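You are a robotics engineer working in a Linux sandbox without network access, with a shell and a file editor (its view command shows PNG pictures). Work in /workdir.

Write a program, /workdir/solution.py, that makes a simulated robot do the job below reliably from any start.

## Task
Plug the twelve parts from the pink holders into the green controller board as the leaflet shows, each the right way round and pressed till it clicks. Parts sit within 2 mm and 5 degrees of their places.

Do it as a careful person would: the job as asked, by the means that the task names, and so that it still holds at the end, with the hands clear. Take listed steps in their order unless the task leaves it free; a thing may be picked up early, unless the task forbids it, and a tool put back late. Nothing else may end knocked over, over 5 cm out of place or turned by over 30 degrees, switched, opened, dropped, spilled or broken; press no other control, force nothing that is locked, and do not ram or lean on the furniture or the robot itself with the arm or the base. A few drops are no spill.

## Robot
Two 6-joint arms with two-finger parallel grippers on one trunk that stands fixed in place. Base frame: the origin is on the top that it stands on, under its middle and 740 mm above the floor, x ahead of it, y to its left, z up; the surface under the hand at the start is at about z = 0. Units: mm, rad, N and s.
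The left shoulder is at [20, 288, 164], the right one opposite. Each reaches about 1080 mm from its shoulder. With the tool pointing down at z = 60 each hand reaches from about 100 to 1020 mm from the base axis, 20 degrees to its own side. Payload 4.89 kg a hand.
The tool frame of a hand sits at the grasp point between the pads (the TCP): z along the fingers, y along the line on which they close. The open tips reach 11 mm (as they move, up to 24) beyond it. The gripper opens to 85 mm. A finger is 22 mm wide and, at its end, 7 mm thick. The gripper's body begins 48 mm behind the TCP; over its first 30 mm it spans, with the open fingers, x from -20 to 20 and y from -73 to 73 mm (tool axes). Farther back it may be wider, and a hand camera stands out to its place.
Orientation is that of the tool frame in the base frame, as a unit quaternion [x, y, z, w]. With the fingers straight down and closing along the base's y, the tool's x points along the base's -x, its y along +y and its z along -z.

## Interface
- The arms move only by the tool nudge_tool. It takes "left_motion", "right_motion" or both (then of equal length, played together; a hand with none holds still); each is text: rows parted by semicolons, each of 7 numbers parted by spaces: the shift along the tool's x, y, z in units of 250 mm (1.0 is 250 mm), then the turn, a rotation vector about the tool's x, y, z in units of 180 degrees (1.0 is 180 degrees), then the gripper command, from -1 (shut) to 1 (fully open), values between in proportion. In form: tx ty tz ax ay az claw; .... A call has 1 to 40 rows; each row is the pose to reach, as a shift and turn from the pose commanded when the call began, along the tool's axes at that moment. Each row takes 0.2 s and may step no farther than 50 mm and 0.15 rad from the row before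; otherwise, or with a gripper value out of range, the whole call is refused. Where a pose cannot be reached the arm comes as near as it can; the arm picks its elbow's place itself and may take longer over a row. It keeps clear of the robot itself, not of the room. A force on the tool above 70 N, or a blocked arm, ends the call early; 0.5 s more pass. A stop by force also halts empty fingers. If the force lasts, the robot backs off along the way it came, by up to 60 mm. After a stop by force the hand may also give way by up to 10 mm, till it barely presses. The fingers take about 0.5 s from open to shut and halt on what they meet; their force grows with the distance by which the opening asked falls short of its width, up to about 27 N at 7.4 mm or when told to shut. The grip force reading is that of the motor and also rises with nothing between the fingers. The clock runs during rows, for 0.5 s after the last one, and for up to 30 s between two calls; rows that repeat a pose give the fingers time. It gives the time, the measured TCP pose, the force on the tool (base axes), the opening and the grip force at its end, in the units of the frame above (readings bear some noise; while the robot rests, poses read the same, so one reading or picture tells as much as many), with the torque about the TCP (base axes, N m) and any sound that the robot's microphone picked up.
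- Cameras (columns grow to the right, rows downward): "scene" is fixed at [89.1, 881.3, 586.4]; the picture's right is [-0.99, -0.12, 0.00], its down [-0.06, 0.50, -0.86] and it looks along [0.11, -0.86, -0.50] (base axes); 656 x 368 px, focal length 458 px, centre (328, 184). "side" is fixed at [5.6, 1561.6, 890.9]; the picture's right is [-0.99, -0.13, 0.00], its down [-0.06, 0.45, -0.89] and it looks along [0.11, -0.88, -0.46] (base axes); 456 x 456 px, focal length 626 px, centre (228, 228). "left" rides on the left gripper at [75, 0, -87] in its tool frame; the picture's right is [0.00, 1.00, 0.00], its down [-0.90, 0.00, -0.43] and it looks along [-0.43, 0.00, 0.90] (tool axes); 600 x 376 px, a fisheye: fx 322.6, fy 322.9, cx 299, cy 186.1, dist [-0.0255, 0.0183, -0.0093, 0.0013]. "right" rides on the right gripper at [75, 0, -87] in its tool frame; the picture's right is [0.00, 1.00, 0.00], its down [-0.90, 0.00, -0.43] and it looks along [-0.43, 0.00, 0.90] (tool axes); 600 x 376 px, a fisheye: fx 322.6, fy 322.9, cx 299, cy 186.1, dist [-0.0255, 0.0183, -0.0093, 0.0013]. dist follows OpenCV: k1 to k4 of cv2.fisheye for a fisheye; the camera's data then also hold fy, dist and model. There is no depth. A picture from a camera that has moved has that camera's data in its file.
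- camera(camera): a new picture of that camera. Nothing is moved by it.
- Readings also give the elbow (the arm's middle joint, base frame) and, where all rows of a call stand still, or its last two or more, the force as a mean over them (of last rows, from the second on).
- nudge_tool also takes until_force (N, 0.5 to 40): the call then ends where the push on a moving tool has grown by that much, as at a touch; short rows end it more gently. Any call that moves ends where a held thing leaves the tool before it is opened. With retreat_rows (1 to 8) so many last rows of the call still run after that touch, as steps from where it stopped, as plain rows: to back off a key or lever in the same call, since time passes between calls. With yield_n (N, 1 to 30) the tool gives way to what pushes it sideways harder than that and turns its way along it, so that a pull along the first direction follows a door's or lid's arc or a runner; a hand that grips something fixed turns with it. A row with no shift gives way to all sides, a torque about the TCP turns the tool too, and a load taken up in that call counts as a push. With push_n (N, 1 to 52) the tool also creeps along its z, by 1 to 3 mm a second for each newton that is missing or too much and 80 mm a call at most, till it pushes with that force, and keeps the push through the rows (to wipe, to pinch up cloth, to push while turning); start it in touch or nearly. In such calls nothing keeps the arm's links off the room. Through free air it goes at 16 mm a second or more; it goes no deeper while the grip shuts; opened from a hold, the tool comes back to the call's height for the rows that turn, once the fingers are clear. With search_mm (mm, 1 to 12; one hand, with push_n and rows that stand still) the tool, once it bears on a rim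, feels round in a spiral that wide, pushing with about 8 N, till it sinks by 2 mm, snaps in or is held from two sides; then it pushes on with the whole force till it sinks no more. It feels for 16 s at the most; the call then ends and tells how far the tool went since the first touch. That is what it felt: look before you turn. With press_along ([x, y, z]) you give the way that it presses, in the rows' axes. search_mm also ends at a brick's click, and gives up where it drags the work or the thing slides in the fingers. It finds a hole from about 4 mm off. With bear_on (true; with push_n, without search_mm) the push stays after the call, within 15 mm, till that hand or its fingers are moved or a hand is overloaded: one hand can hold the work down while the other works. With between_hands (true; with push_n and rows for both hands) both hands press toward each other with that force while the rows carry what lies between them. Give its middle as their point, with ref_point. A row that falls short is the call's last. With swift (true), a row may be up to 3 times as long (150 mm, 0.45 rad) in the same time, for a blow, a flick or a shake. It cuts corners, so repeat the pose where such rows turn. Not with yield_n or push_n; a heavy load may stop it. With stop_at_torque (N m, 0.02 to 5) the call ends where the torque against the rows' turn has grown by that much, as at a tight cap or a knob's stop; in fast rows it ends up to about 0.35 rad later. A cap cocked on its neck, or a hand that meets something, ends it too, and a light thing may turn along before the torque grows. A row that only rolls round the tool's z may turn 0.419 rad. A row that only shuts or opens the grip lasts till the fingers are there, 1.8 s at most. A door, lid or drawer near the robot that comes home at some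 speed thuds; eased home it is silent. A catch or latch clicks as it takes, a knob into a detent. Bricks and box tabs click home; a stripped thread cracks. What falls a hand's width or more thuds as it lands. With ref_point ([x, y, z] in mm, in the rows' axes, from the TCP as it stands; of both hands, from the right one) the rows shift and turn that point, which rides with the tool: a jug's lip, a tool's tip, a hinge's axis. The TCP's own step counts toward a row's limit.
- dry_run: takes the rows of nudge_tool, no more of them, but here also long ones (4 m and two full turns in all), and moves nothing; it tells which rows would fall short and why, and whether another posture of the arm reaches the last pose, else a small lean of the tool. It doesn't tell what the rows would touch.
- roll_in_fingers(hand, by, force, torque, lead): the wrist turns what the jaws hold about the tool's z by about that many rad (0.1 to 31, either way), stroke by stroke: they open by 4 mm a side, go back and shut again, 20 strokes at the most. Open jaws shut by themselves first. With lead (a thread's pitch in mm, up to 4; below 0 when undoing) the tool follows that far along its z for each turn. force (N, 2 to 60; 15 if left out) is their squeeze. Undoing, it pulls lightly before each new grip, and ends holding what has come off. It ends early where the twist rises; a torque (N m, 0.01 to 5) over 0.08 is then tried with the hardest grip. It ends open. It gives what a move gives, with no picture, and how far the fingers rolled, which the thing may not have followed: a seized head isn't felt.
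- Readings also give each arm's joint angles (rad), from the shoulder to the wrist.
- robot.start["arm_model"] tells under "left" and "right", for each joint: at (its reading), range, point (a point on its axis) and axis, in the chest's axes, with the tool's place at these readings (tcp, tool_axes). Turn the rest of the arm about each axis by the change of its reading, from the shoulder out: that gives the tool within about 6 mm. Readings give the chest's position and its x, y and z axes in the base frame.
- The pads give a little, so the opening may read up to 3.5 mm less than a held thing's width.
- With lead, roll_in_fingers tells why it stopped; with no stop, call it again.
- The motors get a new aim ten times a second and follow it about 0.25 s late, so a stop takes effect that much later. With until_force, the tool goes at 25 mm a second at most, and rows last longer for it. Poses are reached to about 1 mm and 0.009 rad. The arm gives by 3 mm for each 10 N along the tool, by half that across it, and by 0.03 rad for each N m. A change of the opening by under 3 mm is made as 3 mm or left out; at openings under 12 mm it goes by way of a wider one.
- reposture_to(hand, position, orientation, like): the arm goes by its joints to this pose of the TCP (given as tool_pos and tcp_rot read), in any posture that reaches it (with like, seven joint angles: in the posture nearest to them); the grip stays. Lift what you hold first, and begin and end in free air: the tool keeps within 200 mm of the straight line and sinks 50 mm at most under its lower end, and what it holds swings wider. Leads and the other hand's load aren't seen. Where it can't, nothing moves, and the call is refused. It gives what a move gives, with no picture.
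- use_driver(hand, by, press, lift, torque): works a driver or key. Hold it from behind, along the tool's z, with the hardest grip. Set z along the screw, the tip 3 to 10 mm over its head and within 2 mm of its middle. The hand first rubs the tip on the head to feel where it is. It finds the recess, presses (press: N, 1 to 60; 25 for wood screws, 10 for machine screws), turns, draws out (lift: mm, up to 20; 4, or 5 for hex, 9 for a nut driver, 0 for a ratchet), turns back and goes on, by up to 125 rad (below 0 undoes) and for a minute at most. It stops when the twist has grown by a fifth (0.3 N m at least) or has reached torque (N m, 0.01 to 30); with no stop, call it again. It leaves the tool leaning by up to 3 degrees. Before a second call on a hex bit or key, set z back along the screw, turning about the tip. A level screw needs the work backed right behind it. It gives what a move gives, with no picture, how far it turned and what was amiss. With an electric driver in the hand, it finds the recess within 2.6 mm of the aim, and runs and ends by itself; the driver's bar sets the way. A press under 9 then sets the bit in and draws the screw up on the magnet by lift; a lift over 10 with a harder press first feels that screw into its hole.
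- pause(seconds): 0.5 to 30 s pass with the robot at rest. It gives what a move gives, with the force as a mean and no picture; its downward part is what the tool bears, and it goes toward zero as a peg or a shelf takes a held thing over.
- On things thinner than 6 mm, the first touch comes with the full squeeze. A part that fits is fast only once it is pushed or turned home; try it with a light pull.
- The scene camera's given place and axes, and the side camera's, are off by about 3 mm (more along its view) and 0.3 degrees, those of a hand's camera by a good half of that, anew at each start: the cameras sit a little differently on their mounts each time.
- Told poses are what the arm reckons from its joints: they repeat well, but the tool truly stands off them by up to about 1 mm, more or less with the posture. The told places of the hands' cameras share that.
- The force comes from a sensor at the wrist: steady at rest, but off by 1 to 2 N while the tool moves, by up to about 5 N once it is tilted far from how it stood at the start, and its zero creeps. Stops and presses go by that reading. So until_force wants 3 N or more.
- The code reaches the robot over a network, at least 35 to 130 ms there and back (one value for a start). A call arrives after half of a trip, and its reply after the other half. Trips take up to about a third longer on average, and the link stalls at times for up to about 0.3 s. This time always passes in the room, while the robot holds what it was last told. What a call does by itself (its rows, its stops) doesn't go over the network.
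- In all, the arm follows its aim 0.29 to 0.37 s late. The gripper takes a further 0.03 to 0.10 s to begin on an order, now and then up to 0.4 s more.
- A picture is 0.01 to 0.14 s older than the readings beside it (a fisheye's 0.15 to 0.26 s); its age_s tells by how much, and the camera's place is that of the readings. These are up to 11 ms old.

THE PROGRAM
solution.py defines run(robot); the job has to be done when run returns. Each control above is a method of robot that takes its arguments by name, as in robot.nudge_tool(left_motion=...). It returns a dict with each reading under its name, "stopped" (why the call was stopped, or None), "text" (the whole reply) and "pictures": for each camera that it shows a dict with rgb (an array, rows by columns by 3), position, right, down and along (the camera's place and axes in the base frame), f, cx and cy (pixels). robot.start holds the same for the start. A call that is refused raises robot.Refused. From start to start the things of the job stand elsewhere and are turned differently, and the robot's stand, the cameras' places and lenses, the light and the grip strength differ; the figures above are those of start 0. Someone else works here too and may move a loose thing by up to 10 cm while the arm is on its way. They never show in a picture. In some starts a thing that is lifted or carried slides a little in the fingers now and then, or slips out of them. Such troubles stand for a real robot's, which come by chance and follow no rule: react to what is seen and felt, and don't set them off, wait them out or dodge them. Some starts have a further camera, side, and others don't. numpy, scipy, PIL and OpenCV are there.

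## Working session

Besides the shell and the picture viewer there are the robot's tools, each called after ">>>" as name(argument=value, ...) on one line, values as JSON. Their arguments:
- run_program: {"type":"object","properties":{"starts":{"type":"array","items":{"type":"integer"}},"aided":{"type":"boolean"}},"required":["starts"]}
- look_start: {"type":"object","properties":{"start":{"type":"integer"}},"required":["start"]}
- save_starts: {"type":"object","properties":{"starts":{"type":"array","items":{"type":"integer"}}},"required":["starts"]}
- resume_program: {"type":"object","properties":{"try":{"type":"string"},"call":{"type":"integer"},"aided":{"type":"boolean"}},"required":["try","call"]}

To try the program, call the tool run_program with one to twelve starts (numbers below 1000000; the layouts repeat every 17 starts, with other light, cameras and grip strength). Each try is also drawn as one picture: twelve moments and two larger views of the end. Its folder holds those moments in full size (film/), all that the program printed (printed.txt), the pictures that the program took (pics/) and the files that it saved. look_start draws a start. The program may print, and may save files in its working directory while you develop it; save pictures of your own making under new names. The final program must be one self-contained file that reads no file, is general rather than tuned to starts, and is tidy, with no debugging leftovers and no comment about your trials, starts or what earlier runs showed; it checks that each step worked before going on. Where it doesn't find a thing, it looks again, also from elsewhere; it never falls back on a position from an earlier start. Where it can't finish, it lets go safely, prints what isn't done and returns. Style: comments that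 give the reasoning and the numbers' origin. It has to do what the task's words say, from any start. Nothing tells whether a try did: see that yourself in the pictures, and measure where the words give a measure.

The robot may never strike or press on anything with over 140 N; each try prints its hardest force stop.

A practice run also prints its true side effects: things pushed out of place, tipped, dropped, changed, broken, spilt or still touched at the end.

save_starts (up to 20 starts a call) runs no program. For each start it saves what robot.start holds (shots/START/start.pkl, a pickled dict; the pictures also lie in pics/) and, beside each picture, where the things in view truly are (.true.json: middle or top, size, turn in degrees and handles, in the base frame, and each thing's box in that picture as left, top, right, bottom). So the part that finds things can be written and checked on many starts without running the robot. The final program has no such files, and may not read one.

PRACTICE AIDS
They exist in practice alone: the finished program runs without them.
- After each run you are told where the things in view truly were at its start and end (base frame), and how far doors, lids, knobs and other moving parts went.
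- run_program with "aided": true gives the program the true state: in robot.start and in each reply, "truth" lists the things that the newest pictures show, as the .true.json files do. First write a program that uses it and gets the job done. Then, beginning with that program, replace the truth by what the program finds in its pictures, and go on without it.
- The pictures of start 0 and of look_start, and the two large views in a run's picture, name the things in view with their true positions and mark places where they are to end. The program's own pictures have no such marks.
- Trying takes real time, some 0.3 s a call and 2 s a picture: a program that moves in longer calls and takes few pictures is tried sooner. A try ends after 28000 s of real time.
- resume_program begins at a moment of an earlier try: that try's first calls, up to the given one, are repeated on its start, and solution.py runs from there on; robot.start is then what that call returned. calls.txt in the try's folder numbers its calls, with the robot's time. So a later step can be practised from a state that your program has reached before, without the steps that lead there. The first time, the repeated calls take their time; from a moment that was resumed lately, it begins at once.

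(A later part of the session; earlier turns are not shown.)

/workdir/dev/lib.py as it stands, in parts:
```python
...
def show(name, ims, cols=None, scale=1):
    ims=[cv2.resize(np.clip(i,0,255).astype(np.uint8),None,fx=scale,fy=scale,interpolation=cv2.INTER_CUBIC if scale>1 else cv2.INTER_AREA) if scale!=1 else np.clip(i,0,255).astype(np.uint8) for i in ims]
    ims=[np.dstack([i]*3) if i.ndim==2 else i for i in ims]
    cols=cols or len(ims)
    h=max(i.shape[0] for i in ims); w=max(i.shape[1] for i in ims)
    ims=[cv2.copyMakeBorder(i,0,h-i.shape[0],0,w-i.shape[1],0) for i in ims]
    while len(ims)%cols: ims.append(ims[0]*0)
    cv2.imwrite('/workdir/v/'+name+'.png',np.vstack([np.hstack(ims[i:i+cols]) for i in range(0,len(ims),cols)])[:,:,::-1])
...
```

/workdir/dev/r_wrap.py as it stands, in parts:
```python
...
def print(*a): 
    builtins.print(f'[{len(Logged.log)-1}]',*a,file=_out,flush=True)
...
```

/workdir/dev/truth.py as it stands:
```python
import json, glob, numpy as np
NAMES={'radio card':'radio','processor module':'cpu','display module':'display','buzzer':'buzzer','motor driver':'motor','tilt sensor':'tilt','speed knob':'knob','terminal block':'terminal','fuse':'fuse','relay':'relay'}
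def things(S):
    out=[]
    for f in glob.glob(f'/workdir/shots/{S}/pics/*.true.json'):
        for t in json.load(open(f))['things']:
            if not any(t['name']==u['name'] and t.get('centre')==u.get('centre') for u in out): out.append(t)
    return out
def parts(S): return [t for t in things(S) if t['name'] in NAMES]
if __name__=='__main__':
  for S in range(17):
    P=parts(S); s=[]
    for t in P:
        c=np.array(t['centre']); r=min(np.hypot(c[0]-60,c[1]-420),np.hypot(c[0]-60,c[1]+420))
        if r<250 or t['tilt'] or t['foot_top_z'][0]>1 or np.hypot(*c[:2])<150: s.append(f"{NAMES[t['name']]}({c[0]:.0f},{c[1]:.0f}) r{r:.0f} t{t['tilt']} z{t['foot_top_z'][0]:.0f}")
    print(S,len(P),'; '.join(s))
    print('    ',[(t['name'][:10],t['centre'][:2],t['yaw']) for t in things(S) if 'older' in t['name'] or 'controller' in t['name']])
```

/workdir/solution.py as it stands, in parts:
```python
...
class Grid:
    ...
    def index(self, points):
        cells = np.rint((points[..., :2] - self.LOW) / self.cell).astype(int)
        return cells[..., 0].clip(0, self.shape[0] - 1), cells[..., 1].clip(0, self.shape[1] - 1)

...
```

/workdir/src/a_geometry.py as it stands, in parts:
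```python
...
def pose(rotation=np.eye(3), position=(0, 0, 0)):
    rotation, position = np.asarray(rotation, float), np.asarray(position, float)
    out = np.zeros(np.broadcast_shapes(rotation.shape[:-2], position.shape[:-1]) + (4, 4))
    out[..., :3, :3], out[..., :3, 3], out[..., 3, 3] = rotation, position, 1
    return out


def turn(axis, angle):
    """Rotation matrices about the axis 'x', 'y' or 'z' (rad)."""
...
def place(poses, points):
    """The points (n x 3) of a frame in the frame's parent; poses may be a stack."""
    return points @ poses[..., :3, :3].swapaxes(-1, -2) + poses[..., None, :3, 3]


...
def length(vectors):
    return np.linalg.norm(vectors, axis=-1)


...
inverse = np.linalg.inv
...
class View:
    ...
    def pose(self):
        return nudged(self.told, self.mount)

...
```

View /workdir/runs/017_start1/film.png

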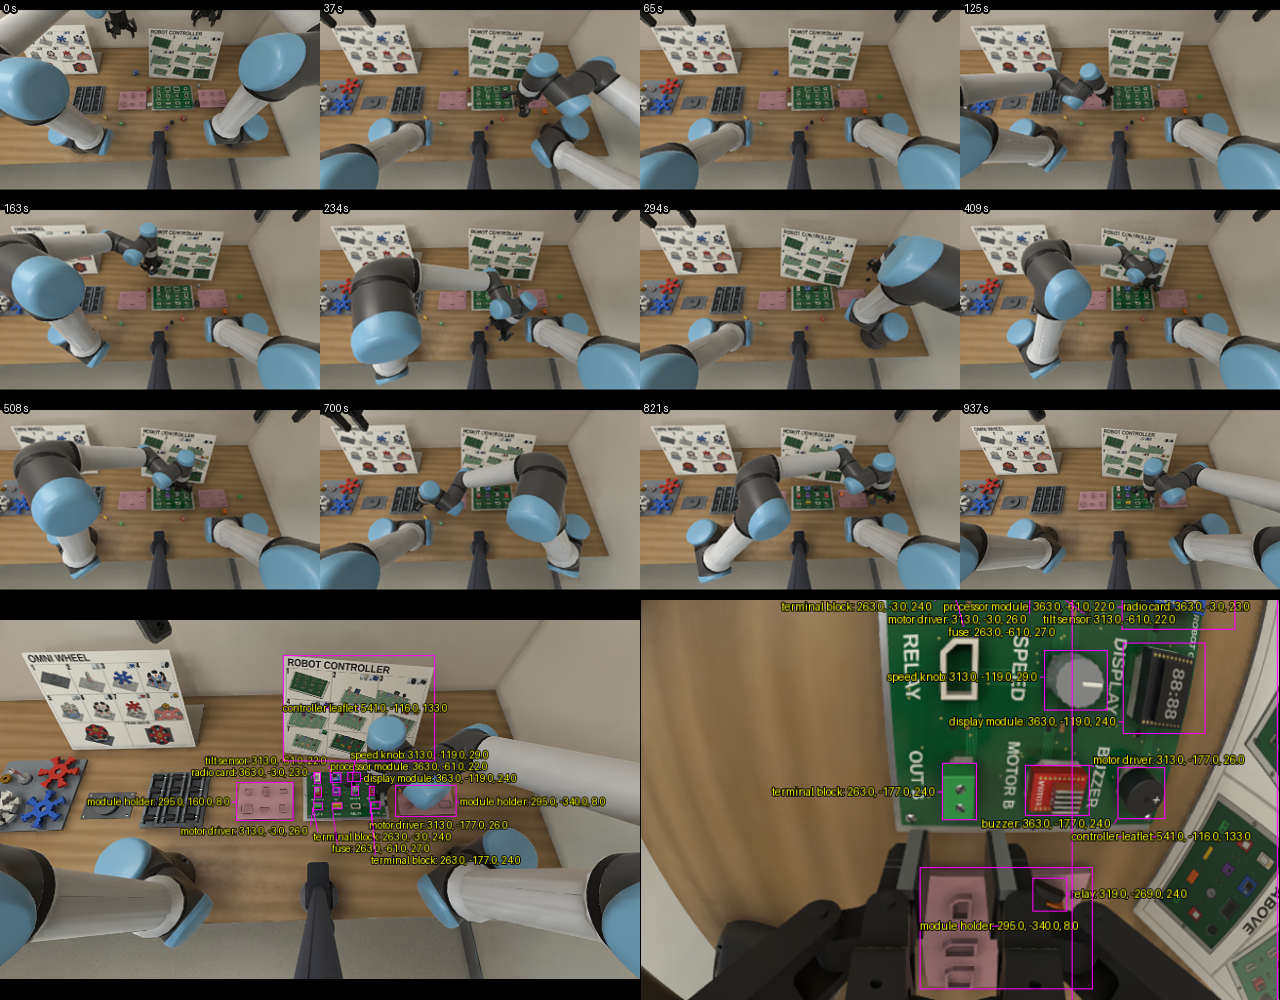

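```bash
cd /workdir; for s in 0 9 16; do echo == $s; grep -v "joints allow\|   down\|   gap\|   board\|   aim" runs/017_start$s/out.txt | cut -c1-150 | sed 's/stopped in row 5.*//' ; done | head -330
```

```text
== 0
[40] found [('buzzer', 216.0, -404.0, 18.0, 0.56), ('knob', 376.0, -38.0, 10.0, 0.51), ('terminal', 145.0, 23.0, 11.0, 0.48), ('cpu', 334.0, 377.0, 12
[40] ('radio', -87, 53) 83.2
[45]    examine radio n2 [95.1 93.   9.5] z 1.00 c 0.44 lead 0.06
[48]    examine radio n3 [94.9 92.8  9.5] z 1.00 c 0.49 lead 0.12
[48]    move right cost 3.1 plugs True width 32.0 play 5.0 lean 0 tilt 0
[51]    hover c 0.62 [ 0.11 -0.7   0.   -0.   -0.    0.  ]
[60]    held c 0.28 [-1.32 -0.22 -0.19] [ 0.1  3.1 -0.1]
[62]    push [-0.5   1.2  -0.57] [0.7 0.5 1.3] None 
[64] ('cpu', -29, 53) 149.6
[70]    examine cpu n2 [335.4 376.2   9. ] z 1.00 c 0.65 lead 0.49
[70]    move left cost 2.2 plugs True width 30.0 play 5.0 lean 0 tilt 0
[75]    hover c 0.77 [ 0.74  0.17  0.   -0.    0.    0.  ]
[84]    held c 0.22 [-0.77  1.03 -0.62] [ 0.3 -0.8  0.2]
[86]    push [ 0.19 -1.05 -0.43] [0.5 0.7 2.1] None 
[88] ('display', 29, 53) 208.6
[94]    examine display n2 [ 209.7 -318.9   20. ] z 1.00 c 0.58 lead 0.17
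[94]    move left cost 3.2 plugs True width 26.0 play 5.0 lean 8 tilt 8
[100]    hover c 0.66 [ 0.38  0.94 -0.   -0.    0.    0.01]
[109]    held c 0.43 [0.84 0.66 0.11] [ 0.3  1.  -0.1]
[111]    push [ 0.16 -0.78 -0.78] [0.2 0.2 1.9] None 
[113] ('buzzer', 87, 53) 266.9
[118]    examine buzzer n2 [ 216.3 -404.2   10.3] z 1.00 c 0.57 lead 0.23
[118]    move left cost 6.4 plugs False width 24.0 play 5.0 lean 22 tilt 22
[119] TROUBLE the left hand stopped 9 mm short (None)
[119]    move left cost 6.4 plugs False width 24.0 play 5.0 lean 22 tilt 22
[120] TROUBLE the left hand stopped 9 mm short (None)
[120]    move left cost 6.4 plugs False width 24.0 play 5.0 lean 22 tilt 22
[121] TROUBLE the left hand stopped 9 mm short (None)
[121]    move left cost 6.4 plugs False width 24.0 play 5.0 lean 22 tilt 22
[122] TROUBLE the left hand stopped 9 mm short (None)
[122] ('tilt', -29, 3) 294.0
[128]    examine tilt n2 [ 54.2 240.3   8.4] z 1.00 c 0.41 lead 0.25
[128]    move right cost 2.3 plugs True width 22.0 play 5.0 lean 0 tilt 0
[133]    hover c 0.59 [ 0.43  0.24  0.   -0.   -0.    0.  ]
[141]    held c 0.31 [-0.02  1.01  0.22] [ 0.3 -0.1  0.1]
[143]    push [-0.42 -0.49 -0.36] [ 0.5 -0.8  2.6] None 
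[145] ('knob', 29, 3) 340.6
[150]    examine knob n2 [376.8 -37.8   8.6] z 1.00 c 0.65 lead 0.19
[150]    move left cost 1.9 plugs True width 21.8 play 5.0 lean 0 tilt 0
[155]    hover c 0.66 [ 0.64  0.27 -0.    0.   -0.    0.  ]
[164]    held c 0.23 [-0.64 -0.23  0.45] [-0.1 -0.2 -0.9]
[166]    push [-0.72  0.58 -5.9 ] [0.8 0.5 2.1] None 
[168] ('motor', -87, 3) 389.9
[174]    examine motor n2 [ 195.7 -133.9   12. ] z 1.00 c 0.47 lead 0.22
[174]    move left cost 2.1 plugs True width 28.0 play 5.0 lean 0 tilt 0
[177]    hover c 0.47 [ 0.75  0.87  0.    0.    0.   -0.  ]
[186]    held c 0.37 [-0.05  0.97  0.44] [-0.3 -3.3 -0.5]
[188]    push [ 0.15 -1.49 -1.08] [0.1 1.8 1.4] None 
[190] ('motor', 87, 3) 434.5
[196]    examine motor n2 [285.3 358.5  13.4] z -0.46 c 0.00 lead -0.17
[196] TROUBLE no motor there
[200]    examine motor n2 [271.2 359.2  19. ] z -0.09 c 0.00 lead -0.12
[200] TROUBLE no motor there
[207]    examine motor n2 [279.2 359.   13.5] z -0.51 c 0.00 lead -0.15
[207] TROUBLE no motor there
[213]    examine motor n2 [283.8 357.6  16.6] z 0.64 c 0.00 lead -0.16
[213] TROUBLE no motor there
[215] ('fuse', -29, -47) 479.1
[220]    examine fuse n2 [369.2 155.7  13.3] z 1.00 c 0.36 lead 0.06
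[222]    examine fuse n3 [369.  155.8  13.3] z 1.00 c 0.34 lead 0.08
[224]    examine fuse n4 [368.9 155.7  13.3] z 1.00 c 0.37 lead 0.08
[224]    move left cost 1.1 plugs True width 9.0 play 5.0 lean 0 tilt 0
[226]    hover c 0.50 [ 0.27  1.22 -0.    0.    0.    0.01]
[234]    held c 0.05 [0.84 0.82 0.74] [-0.1 -0.3  0.2]
[234] TROUBLE the fuse isn't seen in the fingers
[242]    examine fuse n2 [212.6  16.7  21.7] z 0.10 c 0.48 lead 0.14
[244]    examine fuse n3 [212.4  16.1  22.2] z 0.09 c 0.43 lead 0.14
[244] TROUBLE no way to grip the fuse
[246] TROUBLE no way to grip the fuse
[246] TROUBLE no way to grip the fuse
[246] ('relay', 29, -47) 538.5
[246] Traceback (most recent call last):
  File "solution.py", line 1819, in run
    try: _run(Logged(robot))
         ~~~~^^^^^^^^^^^^^^^
  File "solution.py", line 1786, in run
    if step(scene, index):
       ~~~~^^^^^^^^^^^^^^
  File "solution.py", line 1756, in step
    part = min((part for part in scene.loose if part.kind == kind), key=lambda part: length(part.middle - seats[0, :3, 3]))
ValueError: min() iterable argument is empty

[246] real 695 cpu 68 MB 902
== 9
[38] found [('relay', 70.0, -304.0, 14.0, 0.52), ('display', 266.0, -458.0, 9.0, 0.49), ('knob', 329.0, -187.0, 10.0, 0.48), ('cpu', 464.0, 266.0, 9.0
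[38] ('radio', -87, 53) 74.0
[43]    examine radio n2 [299.5 102.4  14.4] z 0.65 c 0.29 lead 0.28
[45]    examine radio n3 [299.5 102.5  14.4] z 0.64 c 0.30 lead 0.26
[45]    move left cost 13.8 plugs False width 32.0 play 5.0 lean 45 tilt 13
[50]    hover c 0.42 [-1.88  0.07  2.14  0.01  0.    0.01]
[59]    held c 0.42 [-0.35  0.16  1.13] [-0.3 -0.   0.2]
[61]    set down [ 0.3 -0.3  0.9] stopped in row 7 (left hand): the force on the tool changed by as much as was asked; the commanded pose now lies on 
[68]    examine radio n2 [381.4 212.5   9.5] z 1.00 c 0.51 lead 0.15
[68]    move left cost 2.1 plugs True width 20.0 play 5.0 lean 0 tilt 0
[70]    hover c 0.70 [-0.82  0.43  0.    0.    0.    0.01]
[79]    held c 0.37 [-1.16  0.74 -0.34] [ 0.2  0.  -0.3]
[81]    push [0.34 0.22 0.34] [-0.2  0.   1.4] None 
[83] ('cpu', -29, 53) 176.2
[89]    examine cpu n2 [463.2 266.4   9. ] z 1.00 c 0.67 lead 0.49
[89]    move left cost 2.3 plugs True width 34.0 play 5.0 lean 0 tilt 0
[91]    hover c 0.84 [ 0.68 -0.74  0.   -0.   -0.   -0.  ]
[99]    held c 0.60 [-0.1  -0.21  0.73] [ 0.2 -0.  -0.4]
[101]    push [ 0.34  0.33 -1.24] [ 0.4 -1.   1.6] None 
[103] ('display', 29, 53) 216.5
[109]    examine display n2 [ 266.3 -457.5    8.3] z 1.00 c 0.54 lead 0.22
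[109]    move right cost 5.1 plugs True width 38.0 play 5.0 lean 15 tilt 15
[114]    hover c 0.80 [-0.46  3.56 -0.03 -0.    0.    0.01]
[123]    held c 0.42 [ 0.29 -0.55 -0.52] [ 0.2  0.9 -0.1]
[125]    push [ 2.05  0.43 -2.16] [ 0.  -1.1  1.4] None 
[127] ('buzzer', 87, 53) 268.5
[133]    examine buzzer n2 [ 142.6 -131.    10.3] z 1.00 c 0.52 lead 0.17
[133]    move left cost 2.1 plugs True width 24.0 play 5.0 lean 0 tilt 0
[137]    hover c 0.64 [-1.58  1.18  0.   -0.   -0.   -0.03]
[145]    held c 0.36 [-1.2   0.19  2.41] [-0.2 -0.3  4.4]
[147]    push [ 0.19 -1.26  2.09] [-0.1  0.2  1.4] None 
[149] ('tilt', -29, 3) 311.5
[155]    examine tilt n2 [210.2 102.    8.4] z 1.00 c 0.51 lead 0.25
[155]    move left cost 2.1 plugs True width 22.0 play 5.0 lean 0 tilt 0
[157]    hover c 0.05 [-1.19  0.63  0.    0.   -0.    0.01]
[157] TROUBLE the tilt has moved
[157]    move left cost 2.1 plugs True width 22.0 play 5.0 lean 0 tilt 0
[159]    hover c 0.07 [-0.91  0.67  0.   -0.    0.   -0.01]
[159] TROUBLE the tilt has moved
[159]    move left cost 2.1 plugs True width 22.0 play 5.0 lean 0 tilt 0
[161]    hover c 0.07 [-0.54  0.43  0.   -0.    0.   -0.  ]
[161] TROUBLE the tilt has moved
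[161]    move left cost 2.1 plugs True width 22.0 play 5.0 lean 0 tilt 0
[163]    hover c 0.10 [-0.89  0.27  0.    0.   -0.    0.  ]
[163] TROUBLE the tilt has moved
[163] ('knob', 29, 3) 333.2
[168]    examine knob n2 [ 330.2 -188.1    8.6] z 1.00 c 0.45 lead 0.16
[168]    move left cost 2.8 plugs True width 21.8 play 5.0 lean 0 tilt 0
[170]    hover c 0.74 [ 0.18 -0.99 -0.   -0.   -0.    0.06]
[178]    held c 0.32 [ 0.44 -0.46  0.6 ] [-0.2  0.9 -1.2]
[180]    push [ 0.53  0.54 -0.7 ] [0.4 0.2 2.3] None 
[182] ('motor', -87, 3) 364.8
[187]    examine motor n2 [130.8  17.1  12. ] z 1.00 c 0.37 lead 0.22
[187]    move left cost 4.0 plugs True width 22.0 play 5.0 lean 8 tilt 8
[191]    hover c 0.21 [-0.39  1.05  0.    0.   -0.    0.  ]
[199]    held c 0.23 [-0.11  0.66 -0.2 ] [ 0.4 -0.4  0.2]
[201]    push [ 0.91 -0.44 -0.39] [-1.   0.8  1.7] None 
[203] ('motor', 87, 3) 407.8
[208]    examine motor n2 [ 359.2 -251.3   12. ] z 1.00 c 0.48 lead 0.30
[208]    move left cost 3.4 plugs True width 28.0 play 5.0 lean 0 tilt 0
[210]    hover c 0.49 [-1.17 -0.37 -0.    0.    0.   -0.01]
[218]    held c 0.25 [-0.49  0.33 -0.41] [ 0.1 -0.4 -0. ]
[220]    push [0.59 0.53 0.56] [-0.5  0.4  1.7] None 
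[222] ('fuse', -29, -47) 438.8
[227]    examine fuse n2 [ 62.4 194.6  13.3] z 1.00 c 0.26 lead 0.04
[229]    examine fuse n3 [ 62.2 194.2  13.3] z 1.00 c 0.29 lead 0.00
[232]    examine fuse n4 [ 62.1 194.2  13.3] z 1.00 c 0.29 lead 0.07
[232]    move right cost 1.1 plugs True width 9.0 play 5.0 lean 0 tilt 0
[237]    hover c 0.43 [ 0.92  0.06  0.    0.   -0.   -0.01]
[247]    held c 0.07 [ 0.35 -0.25  0.3 ] [-0.1  1.6 -0.1]
[247] TROUBLE the fuse isn't seen in the fingers
[255]    examine fuse n2 [212.4 -11.7  14.5] z -1.00 c 0.00 lead 0.15
[255] TROUBLE no fuse there
[262]    examine fuse n2 [206.9 -11.6  15.7] z -0.72 c 0.00 lead -0.00
[262] TROUBLE no fuse there
[269]    examine fuse n2 [211.7 -11.9  23.6] z -1.00 c 0.00 lead 0.01
[269] TROUBLE no fuse there
[271] ('relay', 29, -47) 533.7
[276]    examine relay n2 [  69.9 -302.5   14.3] z 1.00 c 0.38 lead 0.14
[276]    move left cost 6.8 plugs False width 29.0 play 5.0 lean 45 tilt 45
[279] TROUBLE the left hand stopped 6 mm short (None)
[279]    move left cost 6.8 plugs False width 29.0 play 5.0 lean 45 tilt 45
[280] TROUBLE the left hand stopped 6 mm short (None)
[280]    move left cost 6.8 plugs False width 29.0 play 5.0 lean 45 tilt 45
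[281] TROUBLE the left hand stopped 5 mm short (None)
[281]    move left cost 6.8 plugs False width 29.0 play 5.0 lean 45 tilt 45
[282] TROUBLE the left hand stopped 5 mm short (None)
[282] ('terminal', -87, -47) 564.1
[287]    examine terminal n2 [114.7 -71.    9. ] z 1.00 c 0.51 lead 0.16
[287]    move left cost 2.7 plugs True width 24.0 play 5.0 lean 0 tilt 1
[289]    hover c 0.66 [-0.25 -0.48  0.    0.   -0.   -0.01]
[298]    held c 0.39 [-0.58 -0.47 -0.4 ] [ 0.2 -0.3  0.1]
[300]    push [ 1.44  0.18 -1.58] [-0.4 -0.1  2.1] None 
[302] ('terminal', 87, -47) 601.6
[308]    examine terminal n2 [ 256.3 -147.9   15.8] z -0.80 c 0.03 lead 0.02
[308] TROUBLE no terminal there
[315]    examine terminal n2 [ 272.1 -148.2   24.8] z -0.88 c 0.18 lead 0.29
[318]    examine terminal n3 [ 292.2 -148.7   18.1] z -0.90 c 0.11 lead 0.01
[320]    examine terminal n4 [ 296.5 -148.6   17.1] z -0.86 c 0.08 lead 0.01
[320] TROUBLE no terminal there
[327]    examine terminal n2 [ 282.6 -145.5   22.9] z 0.26 c 0.13 lead 0.01
[329]    examine terminal n3 [ 272.4 -150.6   12.2] z -0.76 c 0.12 lead 0.01
[332]    examine terminal n4 [ 279.9 -147.5   15.7] z -0.80 c 0.10 lead 0.03
[332] TROUBLE no terminal there
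[338]    examine terminal n2 [ 307.6 -147.9   14.6] z 0.15 c 0.14 lead 0.01
[340]    examine terminal n3 [ 315.  -151.5   12.3] z -0.98 c 0.13 lead 0.02
[342]    examine terminal n4 [ 314.5 -152.5   11.1] z -0.94 c 0.13 lead 0.02
[342] TROUBLE no terminal there
[344] real 884 cpu 80 MB 1051
== 16
[39] found [('cpu', 319.0, 106.0, 13.0, 0.61), ('radio', 413.0, -63.0, 9.0, 0.55), ('tilt', 412.0, 220.0, 8.0, 0.53), ('knob', 427.0, -120.0, 11.0, 0.
[39] ('radio', -87, 53) 79.9
[44]    examine radio n2 [413.4 -62.4   9.5] z 1.00 c 0.40 lead 0.15
[44]    move left cost 2.2 plugs True width 20.0 play 5.0 lean 0 tilt 0
[48]    hover c 0.60 [-0.18  0.22  0.    0.   -0.    0.01]
[57]    held c 0.37 [ 0.58 -0.31  0.53] [ 0.  -0.6 -0.1]
[59]    push [-0.23  0.1  -0.36] [-0.3  0.2  1.4] None 
[61] ('cpu', -29, 53) 143.2
[67]    examine cpu n2 [318.8 106.1  12.7] z 0.87 c 0.65 lead 0.36
[67]    move left cost 3.0 plugs True width 34.0 play 5.0 lean 0 tilt 29
[70]    hover c 0.58 [ 0.01 -0.25 -0.14  0.    0.   -0.  ]
[79]    held c 0.67 [-0.05 -0.18  0.83] [ 0.2  0.6 -0.1]
[81]    push [-1.5  -0.01 -4.83] [ 0.  -0.5  1.4] None 
[83] ('display', 29, 53) 193.9
[88]    examine display n2 [179.9  -2.2  10. ] z 1.00 c 0.61 lead 0.28
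[88]    move left cost 2.2 plugs True width 26.0 play 5.0 lean 0 tilt 0
[90]    hover c 0.49 [ 0.33  0.02 -0.    0.    0.    0.  ]
[99]    held c 0.25 [-1.96 -0.41  0.7 ] [ 0.  -0.4  0.3]
[101]    push [-0.07  0.58 -1.15] [ 1.  -0.5  1.3] None 
[103] ('buzzer', 87, 53) 237.3
[109]    examine buzzer n2 [ 440.3 -276.3   11.4] z -0.14 c 0.28 lead 0.55
[111]    examine buzzer n3 [ 439.  -276.7   10.6] z -0.02 c 0.36 lead 0.64
[111]    move left cost 10.5 plugs False width 24.0 play 5.0 lean 45 tilt 47
[113]    hover c 0.36 [-0.35 -0.56 -0.18 -0.02  0.01  0.  ]
[121]    held c 0.26 [-0.81  0.39  0.24] [ 0.2 -3.4  1. ]
[123]    set down [-0.1 -0.5 -0. ] stopped in row 7 (left hand): the force on the tool changed by as much as was asked; the commanded pose now lies on
[131]    examine buzzer n2 [ 445.2 -385.6   10.3] z 1.00 c 0.46 lead 0.13
[131]    move right cost 2.1 plugs True width 24.0 play 5.0 lean 0 tilt 0
[134]    hover c 0.53 [-0.84 -0.16  0.   -0.   -0.   -0.01]
[142]    held c 0.29 [-5.46  0.39  5.99] [ 0.4 -0.2 -1.4]
[144]    push [  3.4    0.51 -11.84] [0.2 1.8 2.1] None 
[146] ('tilt', -29, 3) 332.5
[151]    examine tilt n2 [413.2 220.2   8.4] z 1.00 c 0.74 lead 0.34
[151]    move left cost 2.1 plugs True width 22.0 play 5.0 lean 0 tilt 0
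[156]    hover c 0.60 [-0.72  0.21 -0.   -0.   -0.    0.01]
[164]    held c 0.11 [0.54 0.15 0.13] [ 0.2 -1.7  0.2]
[164] TROUBLE the tilt isn't seen in the fingers
[172]    examine tilt n2 [313.4 -10.7  22.7] z 1.00 c 0.58 lead 0.25
[172]    move left cost 2.1 plugs True width 22.0 play 5.0 lean 0 tilt 1
[175]    hover c 0.58 [ 0.04 -0.22 -0.    0.    0.   -0.  ]
[183]    held c 0.13 [-0.62  0.42  0.7 ] [ 0.  -1.7  0.1]
[185]    push [-0.28 -0.54 -1.07] [ 0.6 -0.2  1.2] None 
[187] ('knob', 29, 3) 412.9
[192]    examine knob n2 [ 427.3 -120.2   10.2] z -0.00 c 0.47 lead 0.04
[195]    examine knob n3 [ 427.3 -120.2   10.2] z 0.01 c 0.42 lead 0.06
[197]    examine knob n4 [ 427.3 -120.3   10.9] z 0.00 c 0.37 lead 0.02
[197]    move right cost 15.4 plugs False width 21.8 play 5.0 lean 105 tilt 15
[202]    hover c 0.46 [ 0.06 -0.    1.54 -0.   -0.03 -0.  ]
[212]    held c 0.15 [-0.48  0.03  0.28] [-0.1 -2.5 -4.3]
[214]    set down [ 0.1 -0.4 -0.2] stopped in row 7 (right hand): the force on the tool changed by as much as was asked; the commanded pose now lies o
[221]    examine knob n2 [ 527.  -327.9   11.1] z 0.03 c 0.53 lead 0.02
[223]    examine knob n3 [ 527.1 -328.    10.9] z 0.03 c 0.42 lead 0.04
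[225]    examine knob n4 [ 527.  -328.    10.9] z 0.00 c 0.29 lead 0.02
[225]    move right cost 14.9 plugs False width 21.8 play 5.0 lean 90 tilt 0
[228]    hover c 0.39 [ 0.5  -0.    0.01 -0.   -0.02 -0.  ]
[237]    held c 0.12 [-1.97 -0.16  0.7 ] [ 0.1 -2.2 -1.1]
[237] TROUBLE the knob isn't seen in the fingers
[244]    examine knob n2 [ 526.1 -324.5   11.8] z -0.01 c 0.39 lead 0.01
[246]    examine knob n3 [ 526.7 -324.4   11.2] z 0.01 c 0.37 lead 0.02
[248]    examine knob n4 [ 526.5 -324.5   11.1] z -0.01 c 0.28 lead 0.00
[248]    move right cost 14.9 plugs False width 21.8 play 5.0 lean 90 tilt 3
[251]    hover c 0.15 [ 0.04  0.02 -0.61 -0.    0.   -0.  ]
[259]    held c 0.23 [-2.6  -0.38  3.15] [ 0.  -1.9 -0.2]
[261]    set down [ 0.   0.6 -3.5] None
[268]    examine knob n2 [ 530.3 -327.4   11.5] z -0.01 c 0.44 lead 0.01
[270]    examine knob n3 [ 530.7 -327.4   11. ] z 0.01 c 0.41 lead 0.01
[272]    examine knob n4 [ 530.7 -327.4   10.9] z 0.00 c 0.29 lead 0.00
[272]    move right cost 8.9 plugs False width 21.8 play 5.0 lean 60 tilt 30
[276]    hover c 0.12 [-0.3   0.   -0.55 -0.   -0.01 -0.  ]
[276] TROUBLE the knob has moved
[276] ('motor', -87, 3) 604.5
[282]    examine motor n2 [168.9 307.5  12. ] z 1.00 c 0.52 lead 0.28
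[282]    move right cost 3.6 plugs True width 28.0 play 5.0 lean 8 tilt 8
[286]    hover c 0.61 [-0.09  1.05 -0.   -0.   -0.   -0.  ]
[294]    held c 0.41 [0.2  1.08 0.53] [ 0.1 -1.6 -0. ]
[296]    push [ 0.17 -0.8  -0.85] [-0.1  1.6  0.9] None 
[298] ('motor', 87, 3) 657.4
[305]    examine motor n2 [ 279.4 -351.7   22. ] z 1.00 c 0.48 lead 0.21
[305]    move left cost 2.5 plugs True width 22.0 play 5.0 lean 0 tilt 0
[307]    hover c 0.54 [ 0.16 -0.25 -0.   -0.    0.   -0.02]
[315]    held c 0.30 [-1.34  0.41 -0.08] [0.3 1.1 0. ]
[317]    push [-0.49  0.03  0.08] [ 0.3 -1.1 -0.4] None 
[319] ('fuse', -29, -47) 703.8
[325]    examine fuse n2 [265.1 345.2  18.9] z -1.00 c 0.40 lead 0.03
[328]    examine fuse n3 [264.8 344.8  13.3] z 1.00 c 0.29 lead 0.04
[331]    examine fuse n4 [265.2 345.   12.4] z 1.00 c 0.40 lead 0.05
[331]    move right cost 1.7 plugs True width 9.0 play 5.0 lean 0 tilt 1
[336]    hover c 0.36 [ 0.77  0.13  0.   -0.    0.   -0.03]
[344]    held c 0.07 [-0.3   0.7   0.17] [-0.1 -0.   0.3]
[344] TROUBLE the fuse isn't seen in the fingers
[351]    examine fuse n2 [264.2 -10.2  13.3] z -1.00 c 0.00 lead 0.14
[351] TROUBLE no fuse there
[358]    examine fuse n2 [263.   -9.8  25.8] z -1.00 c 0.00 lead 0.07
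[358] TROUBLE no fuse there
[364]    examine fuse n2 [264.  -10.6  22.6] z -1.00 c 0.00 lead 0.05
[364] TROUBLE no fuse there
[366] ('relay', 29, -47) 796.0
[371]    examine relay n2 [ 168.8 -129.4   14.3] z 1.00 c 0.42 lead 0.09
[371]    move left cost 1.1 plugs True width 17.0 play 5.0 lean 0 tilt 0
[375]    hover c 0.53 [-0.7   1.66  0.    0.    0.   -0.  ]
[383]    held c 0.24 [-0.06  0.36  2.64] [0.4 2.9 0.3]
[385]    push [-0.58 -1.1  -3.64] [-0.2 -1.1 -0.2] None 
[387] ('terminal', -87, -47) 842.6
[393]    examine terminal n2 [249.8 131.5  20.9] z 1.00 c 0.31 lead 0.08
[395]    examine terminal n3 [250.1 131.6  20.9] z 1.00 c 0.37 lead 0.15
[395]    move left cost 1.3 plugs True width 15.0 play 5.0 lean 0 tilt 0
[397]    hover c 0.48 [-0.89  0.26 -0.   -0.    0.    0.02]
[405]    held c 0.23 [0.29 0.06 0.8 ] [ 0.1 -0.7  0.1]
[407]    push [-0.77  0.02 -0.92] [ 0.5 -0.4  0.8] None 
[409] ('terminal', 87, -47) 884.6
[414]    examine terminal n2 [ 140.2 -189.9   10.9] z 1.00 c 0.37 lead 0.12
[414]    move left cost 1.3 plugs True width 15.0 play 5.0 lean 0 tilt 0
[418]    hover c 0.61 [-0.44  0.41 -0.    0.    0.    0.01]
[427]    held c 0.25 [-1.17  0.12  3.04] [ 0.2 -0.6  0.3]
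[429]    push [-0.23 -1.36 -2.99] [-0.2 -1.4  0.8] None 
[431] real 1175 cpu 86 MB 1054
```

```bash
cd /workdir; cat > dev/logs.py <<'E'
import pickle
def records(run):
    out=[]
    with open(f'/workdir/runs/{run}/log.pkl','rb') as f:
        while True:
            try: out.append(pickle.load(f))
            except Exception: return out
E
python - <<'E'
import sys; sys.path.insert(0,'dev')
from logs import records
for s in (0,1,9,16):
    L=records(f'017_start{s}')
    for i,(n,k,r) in enumerate(L):
        h=[l for l in r.get('text','').split('\n') if l.startswith('heard') or 'first touch' in l]
        if h: print(s,i,n[-25:],round(r['time_s']-L[i-1][2].get('time_s',0),1),h)
print(L[59][2].keys()); print(L[59][2]['text'])
E
tail -5 runs/017_start9/printed.txt | cut -c1-600; head -5 runs/017_start9/calls.txt
```

```text
0 62 nudge_tool:step/plug 2.7 ['the right tool went since the first touch: [-0.2, 1.1, -4.6]', 'heard: snap']
0 86 nudge_tool:step/plug 7.5 ['the left tool went since the first touch: [0.0, 0.1, -5.8]', 'heard: snap']
0 111 nudge_tool:step/plug 7.1 ['the left tool went since the first touch: [0.4, -0.3, -5.9]', 'heard: snap']
0 143 nudge_tool:step/plug 3.9 ['the right tool went since the first touch: [-0.1, -0.4, -5.1]', 'heard: snap']
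0 166 nudge_tool:step/plug 4.8 ['the left tool went since the first touch: [-0.5, 0.8, -13.3]', 'heard: snap']
0 188 nudge_tool:step/plug 4.9 ['the left tool went since the first touch: [0.2, -1.6, -6.4]', 'heard: snap']
1 59 nudge_tool:step/plug 3.8 ['the left tool went since the first touch: [-1.3, 0.8, -6.5]', 'heard: snap']
1 79 nudge_tool:step/plug 9.3 ['the left tool went since the first touch: [-0.4, -0.3, -6.3]', 'heard: snap']
1 99 nudge_tool:step/plug 6.7 ['the left tool went since the first touch: [-0.2, 0.1, -7.2]', 'heard: snap']
1 195 nudge_tool:step/plug 8.2 ['the left tool went since the first touch: [0.1, -0.8, -5.8]']
1 196 p/plug/let_go/set_opening 1.4 ['heard: snap']
1 218 nudge_tool:step/plug 6.9 ['the right tool went since the first touch: [-0.3, 0.9, -1.3]', 'heard: snap']
1 241 nudge_tool:step/plug 4.8 ['the left tool went since the first touch: [-1.9, -0.2, -14.9]', 'heard: snap']
1 306 nudge_tool:step/plug 3.5 ['the left tool went since the first touch: [-0.3, 0.3, -5.5]', 'heard: snap']
1 328 nudge_tool:step/plug 7.4 ['the right tool went since the first touch: [0.3, 0.0, -1.6]', 'heard: snap']
1 356 nudge_tool:step/plug 5.4 ['the right tool went since the first touch: [1.9, -1.2, -8.6]', 'heard: snap']
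1 376 ry/come_over/go/go_joints 3.0 ['heard: thud, thud']
1 420 nudge_tool:step/plug 3.4 ['the right tool went since the first touch: [-0.3, 0.6, -5.2]', 'heard: snap']
1 442 nudge_tool:step/plug 6.7 ['the right tool went since the first touch: [-0.2, -0.1, -1.0]', 'heard: snap']
9 81 nudge_tool:step/plug 3.4 ['the left tool went since the first touch: [0.4, -0.3, -0.8]', 'heard: snap']
9 101 nudge_tool:step/plug 8.7 ['the left tool went since the first touch: [-0.4, 0.0, -6.0]', 'heard: snap']
9 125 nudge_tool:step/plug 5.1 ['the right tool went since the first touch: [2.4, -0.1, -7.3]', 'heard: snap']
9 147 nudge_tool:step/plug 6.8 ['the left tool went since the first touch: [-0.1, -0.8, -0.5]']
9 180 nudge_tool:step/plug 3.0 ['the left tool went since the first touch: [0.3, 0.2, -7.4]', 'heard: snap']
9 201 nudge_tool:step/plug 8.1 ['the left tool went since the first touch: [0.5, -0.7, -1.4]', 'heard: snap']
9 220 nudge_tool:step/plug 3.5 ['the left tool went since the first touch: [0.3, 0.5, -5.1]', 'heard: snap']
9 300 nudge_tool:step/plug 4.4 ['the left tool went since the first touch: [0.7, 0.8, -5.8]', 'heard: snap']
16 59 nudge_tool:step/plug 3.5 ['the left tool went since the first touch: [-0.5, -0.2, -5.3]', 'heard: snap']
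16 81 nudge_tool:step/plug 8.6 ['the left tool went since the first touch: [-0.5, 0.2, -8.6]', 'heard: snap']
16 101 nudge_tool:step/plug 6.3 ['the left tool went since the first touch: [0.0, 0.0, -6.5]', 'heard: snap']
16 144 nudge_tool:step/plug 7.8 ['the right tool went since the first touch: [3.4, 0.2, -12.5]', 'heard: snap']
16 185 nudge_tool:step/plug 6.2 ['the left tool went since the first touch: [-0.7, -1.0, -5.8]', 'heard: snap']
16 296 nudge_tool:step/plug 7.6 ['the right tool went since the first touch: [0.1, -0.4, -1.7]', 'heard: snap']
16 317 nudge_tool:step/plug 8.3 ['the left tool went since the first touch: [-0.1, -0.1, -1.4]', 'heard: snap']
16 385 nudge_tool:step/plug 8.8 ['the left tool went since the first touch: [0.1, -0.5, -6.4]', 'heard: snap']
16 407 nudge_tool:step/plug 3.3 ['the left tool went since the first touch: [-0.7, 0.0, -5.4]', 'heard: snap']
16 429 nudge_tool:step/plug 3.7 ['the left tool went since the first touch: [-0.6, -0.6, -5.3]', 'heard: snap']
dict_keys(['stopped', 'text', 'time_s', 'left_tool_pos', 'left_tcp_rot', 'left_force', 'left_mean force', 'left_wrist_torque', 'left_finger_gap', 'left_grasp_force', 'left_joint angles', 'left_elbow', 'right_tool_pos', 'right_tcp_rot', 'right_force', 'right_mean force', 'right_wrist_torque', 'right_finger_gap', 'right_grasp_force', 'right_joint angles', 'right_elbow', "left joints allow a turn about the tool's z of", 'the left tool went since the first touch', 'chest position', 'chest axes', 'heard', 'stopped in row 5 (left hand)', 'truth'])
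time_s: 139.7
left_tool_pos: [362.5, 46.8, 46.0]
left_tcp_rot: [1.0, 0.0, 0.003, -0.001]
left_force: [-0.3, 0.2, 1.4]
left_mean force: [-2.44, 0.7, 8.18]
left_wrist_torque: [0.01, -0.02, 0.02]
left_finger_gap: 19.8
left_grasp_force: 24.4
left_joint angles: [0.611, 0.23, 0.0, 2.173, 2.409, 1.578, -2.532]
left_elbow: [136.2, 359.1, 578.0]
right_tool_pos: [213.4, -285.2, 617.2]
right_tcp_rot: [-0.002, 1.0, -0.003, -0.001]
right_force: [0.1, 1.0, 0.3]
right_mean force: [0.26, 1.02, 0.48]
right_wrist_torque: [-0.15, 0.02, 0.01]
right_finger_gap: 85.1
right_grasp_force: 0.1
right_joint angles: [0.014, -0.443, 0.0, 1.096, 0.651, 1.576, 0.01]
right_elbow: [-121.9, -416.0, 548.0]
left joints allow a turn about the tool's z of: [0.524, -5.585]
the left tool went since the first touch: [-0.5, -0.2, -5.3]
chest position: [0.1, -0.2, 163.7]
chest axes: [[1.0, 0.0, 0.0], [0.0, 1.0, 0.0], [0.0, 0.0, 1.0]]
heard: snap
stopped in row 5 (left hand): it sank and bears again, or is held from two sides; the commanded pose is now the measured one
1 1.5 s nudge_tool
2 2.8 s nudge_tool
3 6.1 s nudge_tool
4 8.3 s nudge_tool
5 8.4 s camera
```

```bash
cd /workdir; python - <<'E'
import sys; sys.path.insert(0,'dev')
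from lib import *
from logs import records
def tool(r,h): return pose(Rotation.from_quat(r[h+'_tcp_rot']).as_matrix(),r[h+'_tool_pos'])
for s in (0,1,9,16):
    L=records(f'017_start{s}'); last=None; g=None
    for i,(n,k,r) in enumerate(L):
        if 'left_tool_pos' in r: last=r
        if n.endswith('pick/set_opening'):
            h='left' if 'left_motion' in k else 'right'
            if r[h+'_finger_gap']<50:
                T=tool(r,h); c=min((t for t in r['truth'] if t['name'] in NAMES),key=lambda t:length(np.array(t['centre'])-T[:3,3]))
                g=(h,c['name'],place(inverse(T),np.array([c['centre']]))[0],c['tilt'])
        if 'carry/look' in n:
            h=g[0]; T=tool(last,h); c=min((t for t in r['truth'] if t['name']==g[1]),key=lambda t:length(np.array(t['centre'])-T[:3,3]))
            print(s,i,g[1],g[2],place(inverse(T),np.array([c['centre']]))[0]-g[2],g[3],c['tilt'],c['yaw'])
print(c)
E
```

```text
0 60 radio card [-0.44 -0.39 22.1 ] [ 0.11  0.06 -0.2 ] 0 0 -90.0
0 84 processor module [-0.39  0.45 24.6 ] [-0.17 -1.03 -0.9 ] 0 0 -90.0
0 109 display module [ 0.28  0.26 24.16] [-0.71 -0.69 -0.79] 1 1 -90.0
0 141 tilt sensor [-0.13 -0.27 24.2 ] [-0.54  0.01  0.39] 0 0 -89.0
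0 164 speed knob [ 1.36  0.64 19.8 ] [-0.26 -0.57  0.8 ] 0 0 -88.0
0 186 motor driver [ 0.99  0.34 20.11] [-0.5   0.14 -0.01] 0 1 -90.0
0 234 fuse [ 0.1 -0.1 22.4] [ 0.67  0.23 -0.3 ] 1 1 90.0
1 57 radio card [-0.42  0.26 24.26] [ 0.72 -0.51 -0.46] 12 1 -90.0
1 77 processor module [ 0.03 -0.07 24.4 ] [-0.67  0.21 -0.1 ] 0 0 -90.0
1 97 display module [ 0.34  0.29 23.44] [-0.16 -0.55  0.06] 17 2 -90.0
1 124 buzzer [ 4.17 -0.21 15.59] [ 0.39 -0.05  0.29] 91 88 -154.0
1 145 buzzer [-1.91 -0.16 16.35] [-0.37 -0.06  0.15] 91 92 -175.0
1 170 buzzer [-1.34  0.03 21.85] [-0.04  0.09 -0.16] 91 1 -155.0
1 193 buzzer [-0.13 -0.15 24.2 ] [ 0.26  0.28 -0.1 ] 0 0 -92.0
1 216 tilt sensor [ 1.65  0.1  25.63] [-0.16  0.1   0.01] 0 1 -90.0
1 239 speed knob [ 0.05 -0.39 19.8 ] [-0.55  0.78  0.8 ] 0 1 -92.0
1 281 motor driver [-10.73  -0.35  25.33] [ 0.32  0.32 -0.4 ] 90 0 60.0
1 304 motor driver [ 1.1 -0.3 20.3] [ 0.17 -0.33  0.3 ] 0 0 -90.0
1 326 motor driver [ 1.02  0.11 20.11] [-0.44 -0.55 -0.  ] 0 0 -90.0
1 354 fuse [ 2.71  0.41 21.63] [ 1.09 -0.37  5.4 ] 0 0 -90.0
1 418 terminal block [-1.08  0.06 21.6 ] [ 0.1   0.38 -0.19] 0 1 -90.0
1 440 terminal block [ 2.   -0.11 23.55] [-0.65  0.24 -0.1 ] 1 0 -90.0
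9 59 radio card [-2.05  0.38 27.82] [-0.36  0.13  0.6 ] 50 1 88.0
9 79 radio card [-2.2  -0.17 23.  ] [ 0.2  -0.29  0.2 ] 0 0 -90.0
9 99 processor module [-0.6  -0.45 23.3 ] [-0.24  0.51 -0.6 ] 1 1 -89.0
9 123 display module [ 3.51  0.48 21.76] [-1.   -0.57  0.03] 0 1 -90.0
9 145 buzzer [-0.27 -0.22 21.  ] [ 0.59 -0.26  0.5 ] 3 2 -87.0
9 178 speed knob [-0.34  0.05 24.2 ] [ 0.45 -0.28  0.1 ] 0 0 -91.0
9 199 motor driver [-1.39  0.03 22.19] [ 0.43 -0.48  0.07] 0 0 -90.0
9 218 motor driver [-5.46 -0.68 20.21] [-0.6   0.98  0.48] 0 0 -90.0
9 247 fuse [ 2.27  0.24 22.11] [-0.08  0.05 -0.21] 0 0 90.0
9 298 terminal block [-0.28 -0.35 20.5 ] [-0.17  0.19  0.4 ] 0 1 -90.0
16 57 radio card [ 0.04  0.49 22.5 ] [-0.08 -0.44  0.2 ] 0 0 -90.0
16 79 processor module [-0.04 -0.6  24.  ] [0.99 0.64 0.79] 29 1 -90.0
16 99 display module [-0.14 -0.42 21.5 ] [-0.75  0.25  0.3 ] 0 0 -90.0
16 121 buzzer [-1.69  0.04 23.78] [-0.62  0.54 -0.1 ] 91 0 145.0
16 142 buzzer [-2.09  0.36 24.59] [ 0.39 -0.11 -0.29] 0 1 -88.0
16 164 tilt sensor [-0.49  0.12 24.  ] [ 0.39 -0.05  0.1 ] 0 0 -90.0
16 183 tilt sensor [-0.37  0.07 23.9 ] [-0.29  0.74 -0.3 ] 0 1 -90.0
16 212 speed knob [-1.74  0.35 18.48] [-0.23 -0.41 -0.16] 90 90 -61.0
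16 237 speed knob [-1.52  0.86 16.8 ] [-0.02 -0.53  0.1 ] 90 90 -149.0
16 259 speed knob [-0.44 -0.16 16.21] [0.05 0.02 0.29] 90 91 -149.0
16 294 motor driver [ 0.38  0.66 20.67] [ 0.01 -0.53 -0.52] 0 0 -91.0
16 315 motor driver [-1.69  0.32 20.3 ] [ 0.23 -0.17 -0.5 ] 0 0 -89.0
16 344 fuse [ 1.28  0.35 21.99] [-0.54  0.33 -0.09] 1 1 90.0
16 383 relay [ 0.47 -0.07 23.2 ] [ 0.33  0.5  -0.1 ] 0 0 -90.0
16 405 terminal block [ 0.53 -0.23 22.3 ] [-0.56  0.72 -0.6 ] 1 0 -90.0
16 427 terminal block [-0.35  0.13 22.7 ] [ 0.39  0.7  -0.5 ] 1 0 -90.0
{'name': 'terminal block', 'centre': [264.0, -126.0, 45.0], 'size': [24.0, 15.0, 22.0], 'yaw': -90.0, 'tilt': 0, 'foot_top_z': [34.0, 55.0]}
```

```bash
cd /workdir; python - <<'E'
import sys; sys.path.insert(0,'dev')
from lib import *
from logs import records
def tool(r,h): return pose(Rotation.from_quat(r[h+'_tcp_rot']).as_matrix(),r[h+'_tool_pos'])
def arr(s,n=0): return np.array(re.findall(r'\[([-\d\. e]+)\]',s[s.index(']')+1:])[n].split(),float)
rows=[]
for s in (0,1,9,16):
    L=records(f'017_start{s}')
    for line in open(f'runs/017_start{s}/out.txt'):
        if ' held c' in line: sh=arr(line)
        if ' board ' in line: b=arr(line)
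        if ' hover c' in line: hv=arr(line)
        if ' push ' in line:
            i=int(line[1:line.index(']')]); n,k,r=L[i]; h='left' if 'left_motion' in k else 'right'; R=tool(r,h)[:3,:3]
            d=arr(line); db=d-R@sh; dc=db+turn('z',-np.pi/2)@b[:3]
            rows.append([(d@R)[:2],(db@R)[:2],(dc@R)[:2]]); print(s,i,h,*[(x@R)[:2] for x in (d,db,dc)],'z',d[2].round(1),db[2].round(1),'hov',hv[:2])
print(np.sqrt((np.array(rows)**2).mean(0)))
E
```

```text
0 62 right [-1.19  0.51] [0.13 0.73] [0.16 0.96] z -0.6 -0.8 hov [ 0.11 -0.7 ]
0 86 left [-1.06  0.18] [-0.29 -0.85] [-0.63 -1.13] z -0.4 -1.0 hov [0.74 0.17]
0 111 left [-0.87  0.16] [-1.71 -0.5 ] [-1.69 -0.57] z -0.8 -0.8 hov [0.38 0.94]
0 143 right [-0.49 -0.42] [-0.47 -1.43] [-0.56 -1.11] z -0.4 -0.1 hov [0.43 0.24]
0 166 left [-0.94 -0.23] [-0.3 -0. ] [-0.77  0.69] z -5.9 -5.4 hov [0.64 0.27]
0 188 left [-1.54  0.16] [-1.49 -0.81] [-1.62 -0.64] z -1.1 -0.6 hov [0.75 0.87]
1 59 left [1.38 0.25] [0.23 0.12] [-0.07 -0.43] z 2.0 0.9 hov [-0.7  -0.05]
1 79 left [-0.13  0.29] [ 1.02 -0.18] [ 0.86 -0.43] z -1.8 -1.2 hov [-0.39  0.29]
1 99 left [-0.07 -0.16] [ 0.09 -0.09] [-0.36 -0.53] z -2.4 -1.7 hov [0.11 0.08]
1 195 left [-0.5  -0.94] [ 0.5  -1.14] [ 0.16 -1.26] z -5.9 -4.6 hov [-0.21  1.56]
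1 218 right [-0.72 -0.95] [-0.35 -0.24] [-0.74 -0.68] z -0.5 -0.5 hov [-1.02 -1.22]
1 241 left [-1.54  0.71] [1.43 0.49] [1.53 0.5 ] z -7.5 -5.9 hov [-1.06  0.02]
1 306 left [-0.06 -0.23] [-1.35  0.2 ] [-1.78  0.4 ] z 0.7 -0.1 hov [-0.3   0.72]
1 328 right [0.27 0.26] [-1.44  1.5 ] [-1.3   1.22] z -0.1 -0.4 hov [ 1.37 -0.76]
1 356 right [-1.98 -0.1 ] [-3.35 -0.07] [-3.32  0.04] z -3.5 3.9 hov [-0.3   0.19]
1 420 right [ 0.98 -0.72] [0.68 0.87] [0.8  0.68] z -0.1 -0.3 hov [-0.67 -0.23]
1 442 right [-0.32 -0.4 ] [-0.93  0.82] [-1.05  0.87] z -1.3 -0.1 hov [ 0.41 -0.54]
9 81 left [ 0.33 -0.23] [ 1.49 -0.97] [ 2.72 -0.98] z 0.3 -0.0 hov [-0.82  0.43]
9 101 left [-0.31  0.32] [-0.21  0.53] [-0.4  1.1] z -1.2 -0.5 hov [ 0.68 -0.74]
9 125 right [-1.34  0.43] [-1.63  0.98] [-1.96  1.02] z -2.2 -2.6 hov [-0.46  3.56]
9 147 left [-1.22  0.12] [-0.02 -0.07] [0.87 0.57] z 2.1 4.5 hov [-1.58  1.18]
9 180 left [-0.68  0.31] [-1.12  0.77] [-1.32  0.82] z -0.7 -0.1 hov [ 0.18 -0.99]
9 201 left [0.96 0.44] [ 1.07 -0.22] [ 1.9  -0.57] z -0.4 -0.6 hov [-0.39  1.05]
9 220 left [0.53 0.59] [1.02 0.26] [1.83 0.73] z 0.6 0.1 hov [-1.17 -0.37]
9 300 left [-1.44  0.16] [-0.86  0.63] [-0.65  0.99] z -1.6 -2.0 hov [-0.25 -0.48]
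16 59 left [-0.23 -0.1 ] [-0.81  0.21] [-0.99  0.29] z -0.4 0.2 hov [-0.18  0.22]
16 81 left [-1.54 -0.02] [-1.49  0.16] [-1.36  0.14] z -4.8 -4.0 hov [ 0.01 -0.25]
16 101 left [-0.59  0.07] [1.37 0.48] [1.15 0.53] z -1.2 -0.4 hov [0.33 0.02]
16 144 right [-3.29  0.67] [2.17 0.28] [1.64 0.34] z -11.8 -5.9 hov [-0.84 -0.16]
16 185 left [-0.58 -0.29] [ 0.04 -0.71] [ 0.18 -0.75] z -1.1 -0.4 hov [ 0.04 -0.22]
16 296 right [-0.95  0.17] [-1.15 -0.91] [-1.12 -0.72] z -0.8 -0.4 hov [-0.09  1.05]
16 317 left [0.49 0.03] [ 1.83 -0.38] [ 1.91 -0.28] z 0.1 -0.0 hov [ 0.16 -0.25]
16 385 left [-0.84 -0.63] [-0.78 -0.99] [-0.77 -0.91] z -3.6 -1.0 hov [-0.7   1.66]
16 407 left [ 0.01 -0.77] [-0.28 -0.83] [-0.24 -0.82] z -0.9 -0.1 hov [-0.89  0.26]
16 429 left [-1.36 -0.24] [-0.19 -0.36] [-0.1  -0.43] z -3.0 0.1 hov [-0.44  0.41]
[[1.09 0.43]
 [1.19 0.69]
 [1.33 0.75]]
```

```bash
cd /workdir; python - <<'E'
import sys; sys.path.insert(0,'dev')
from lib import *
from logs import records
ims=[]
for s,i in ((9,157),(9,191),(16,276),(9,145),(0,234),(16,142)):
    L=records(f'017_start{s}'); ims.append(list(L[i][2]['pictures'].values())[0]['rgb'])
show('a',ims,2)
E
```

```text
(no output)
```

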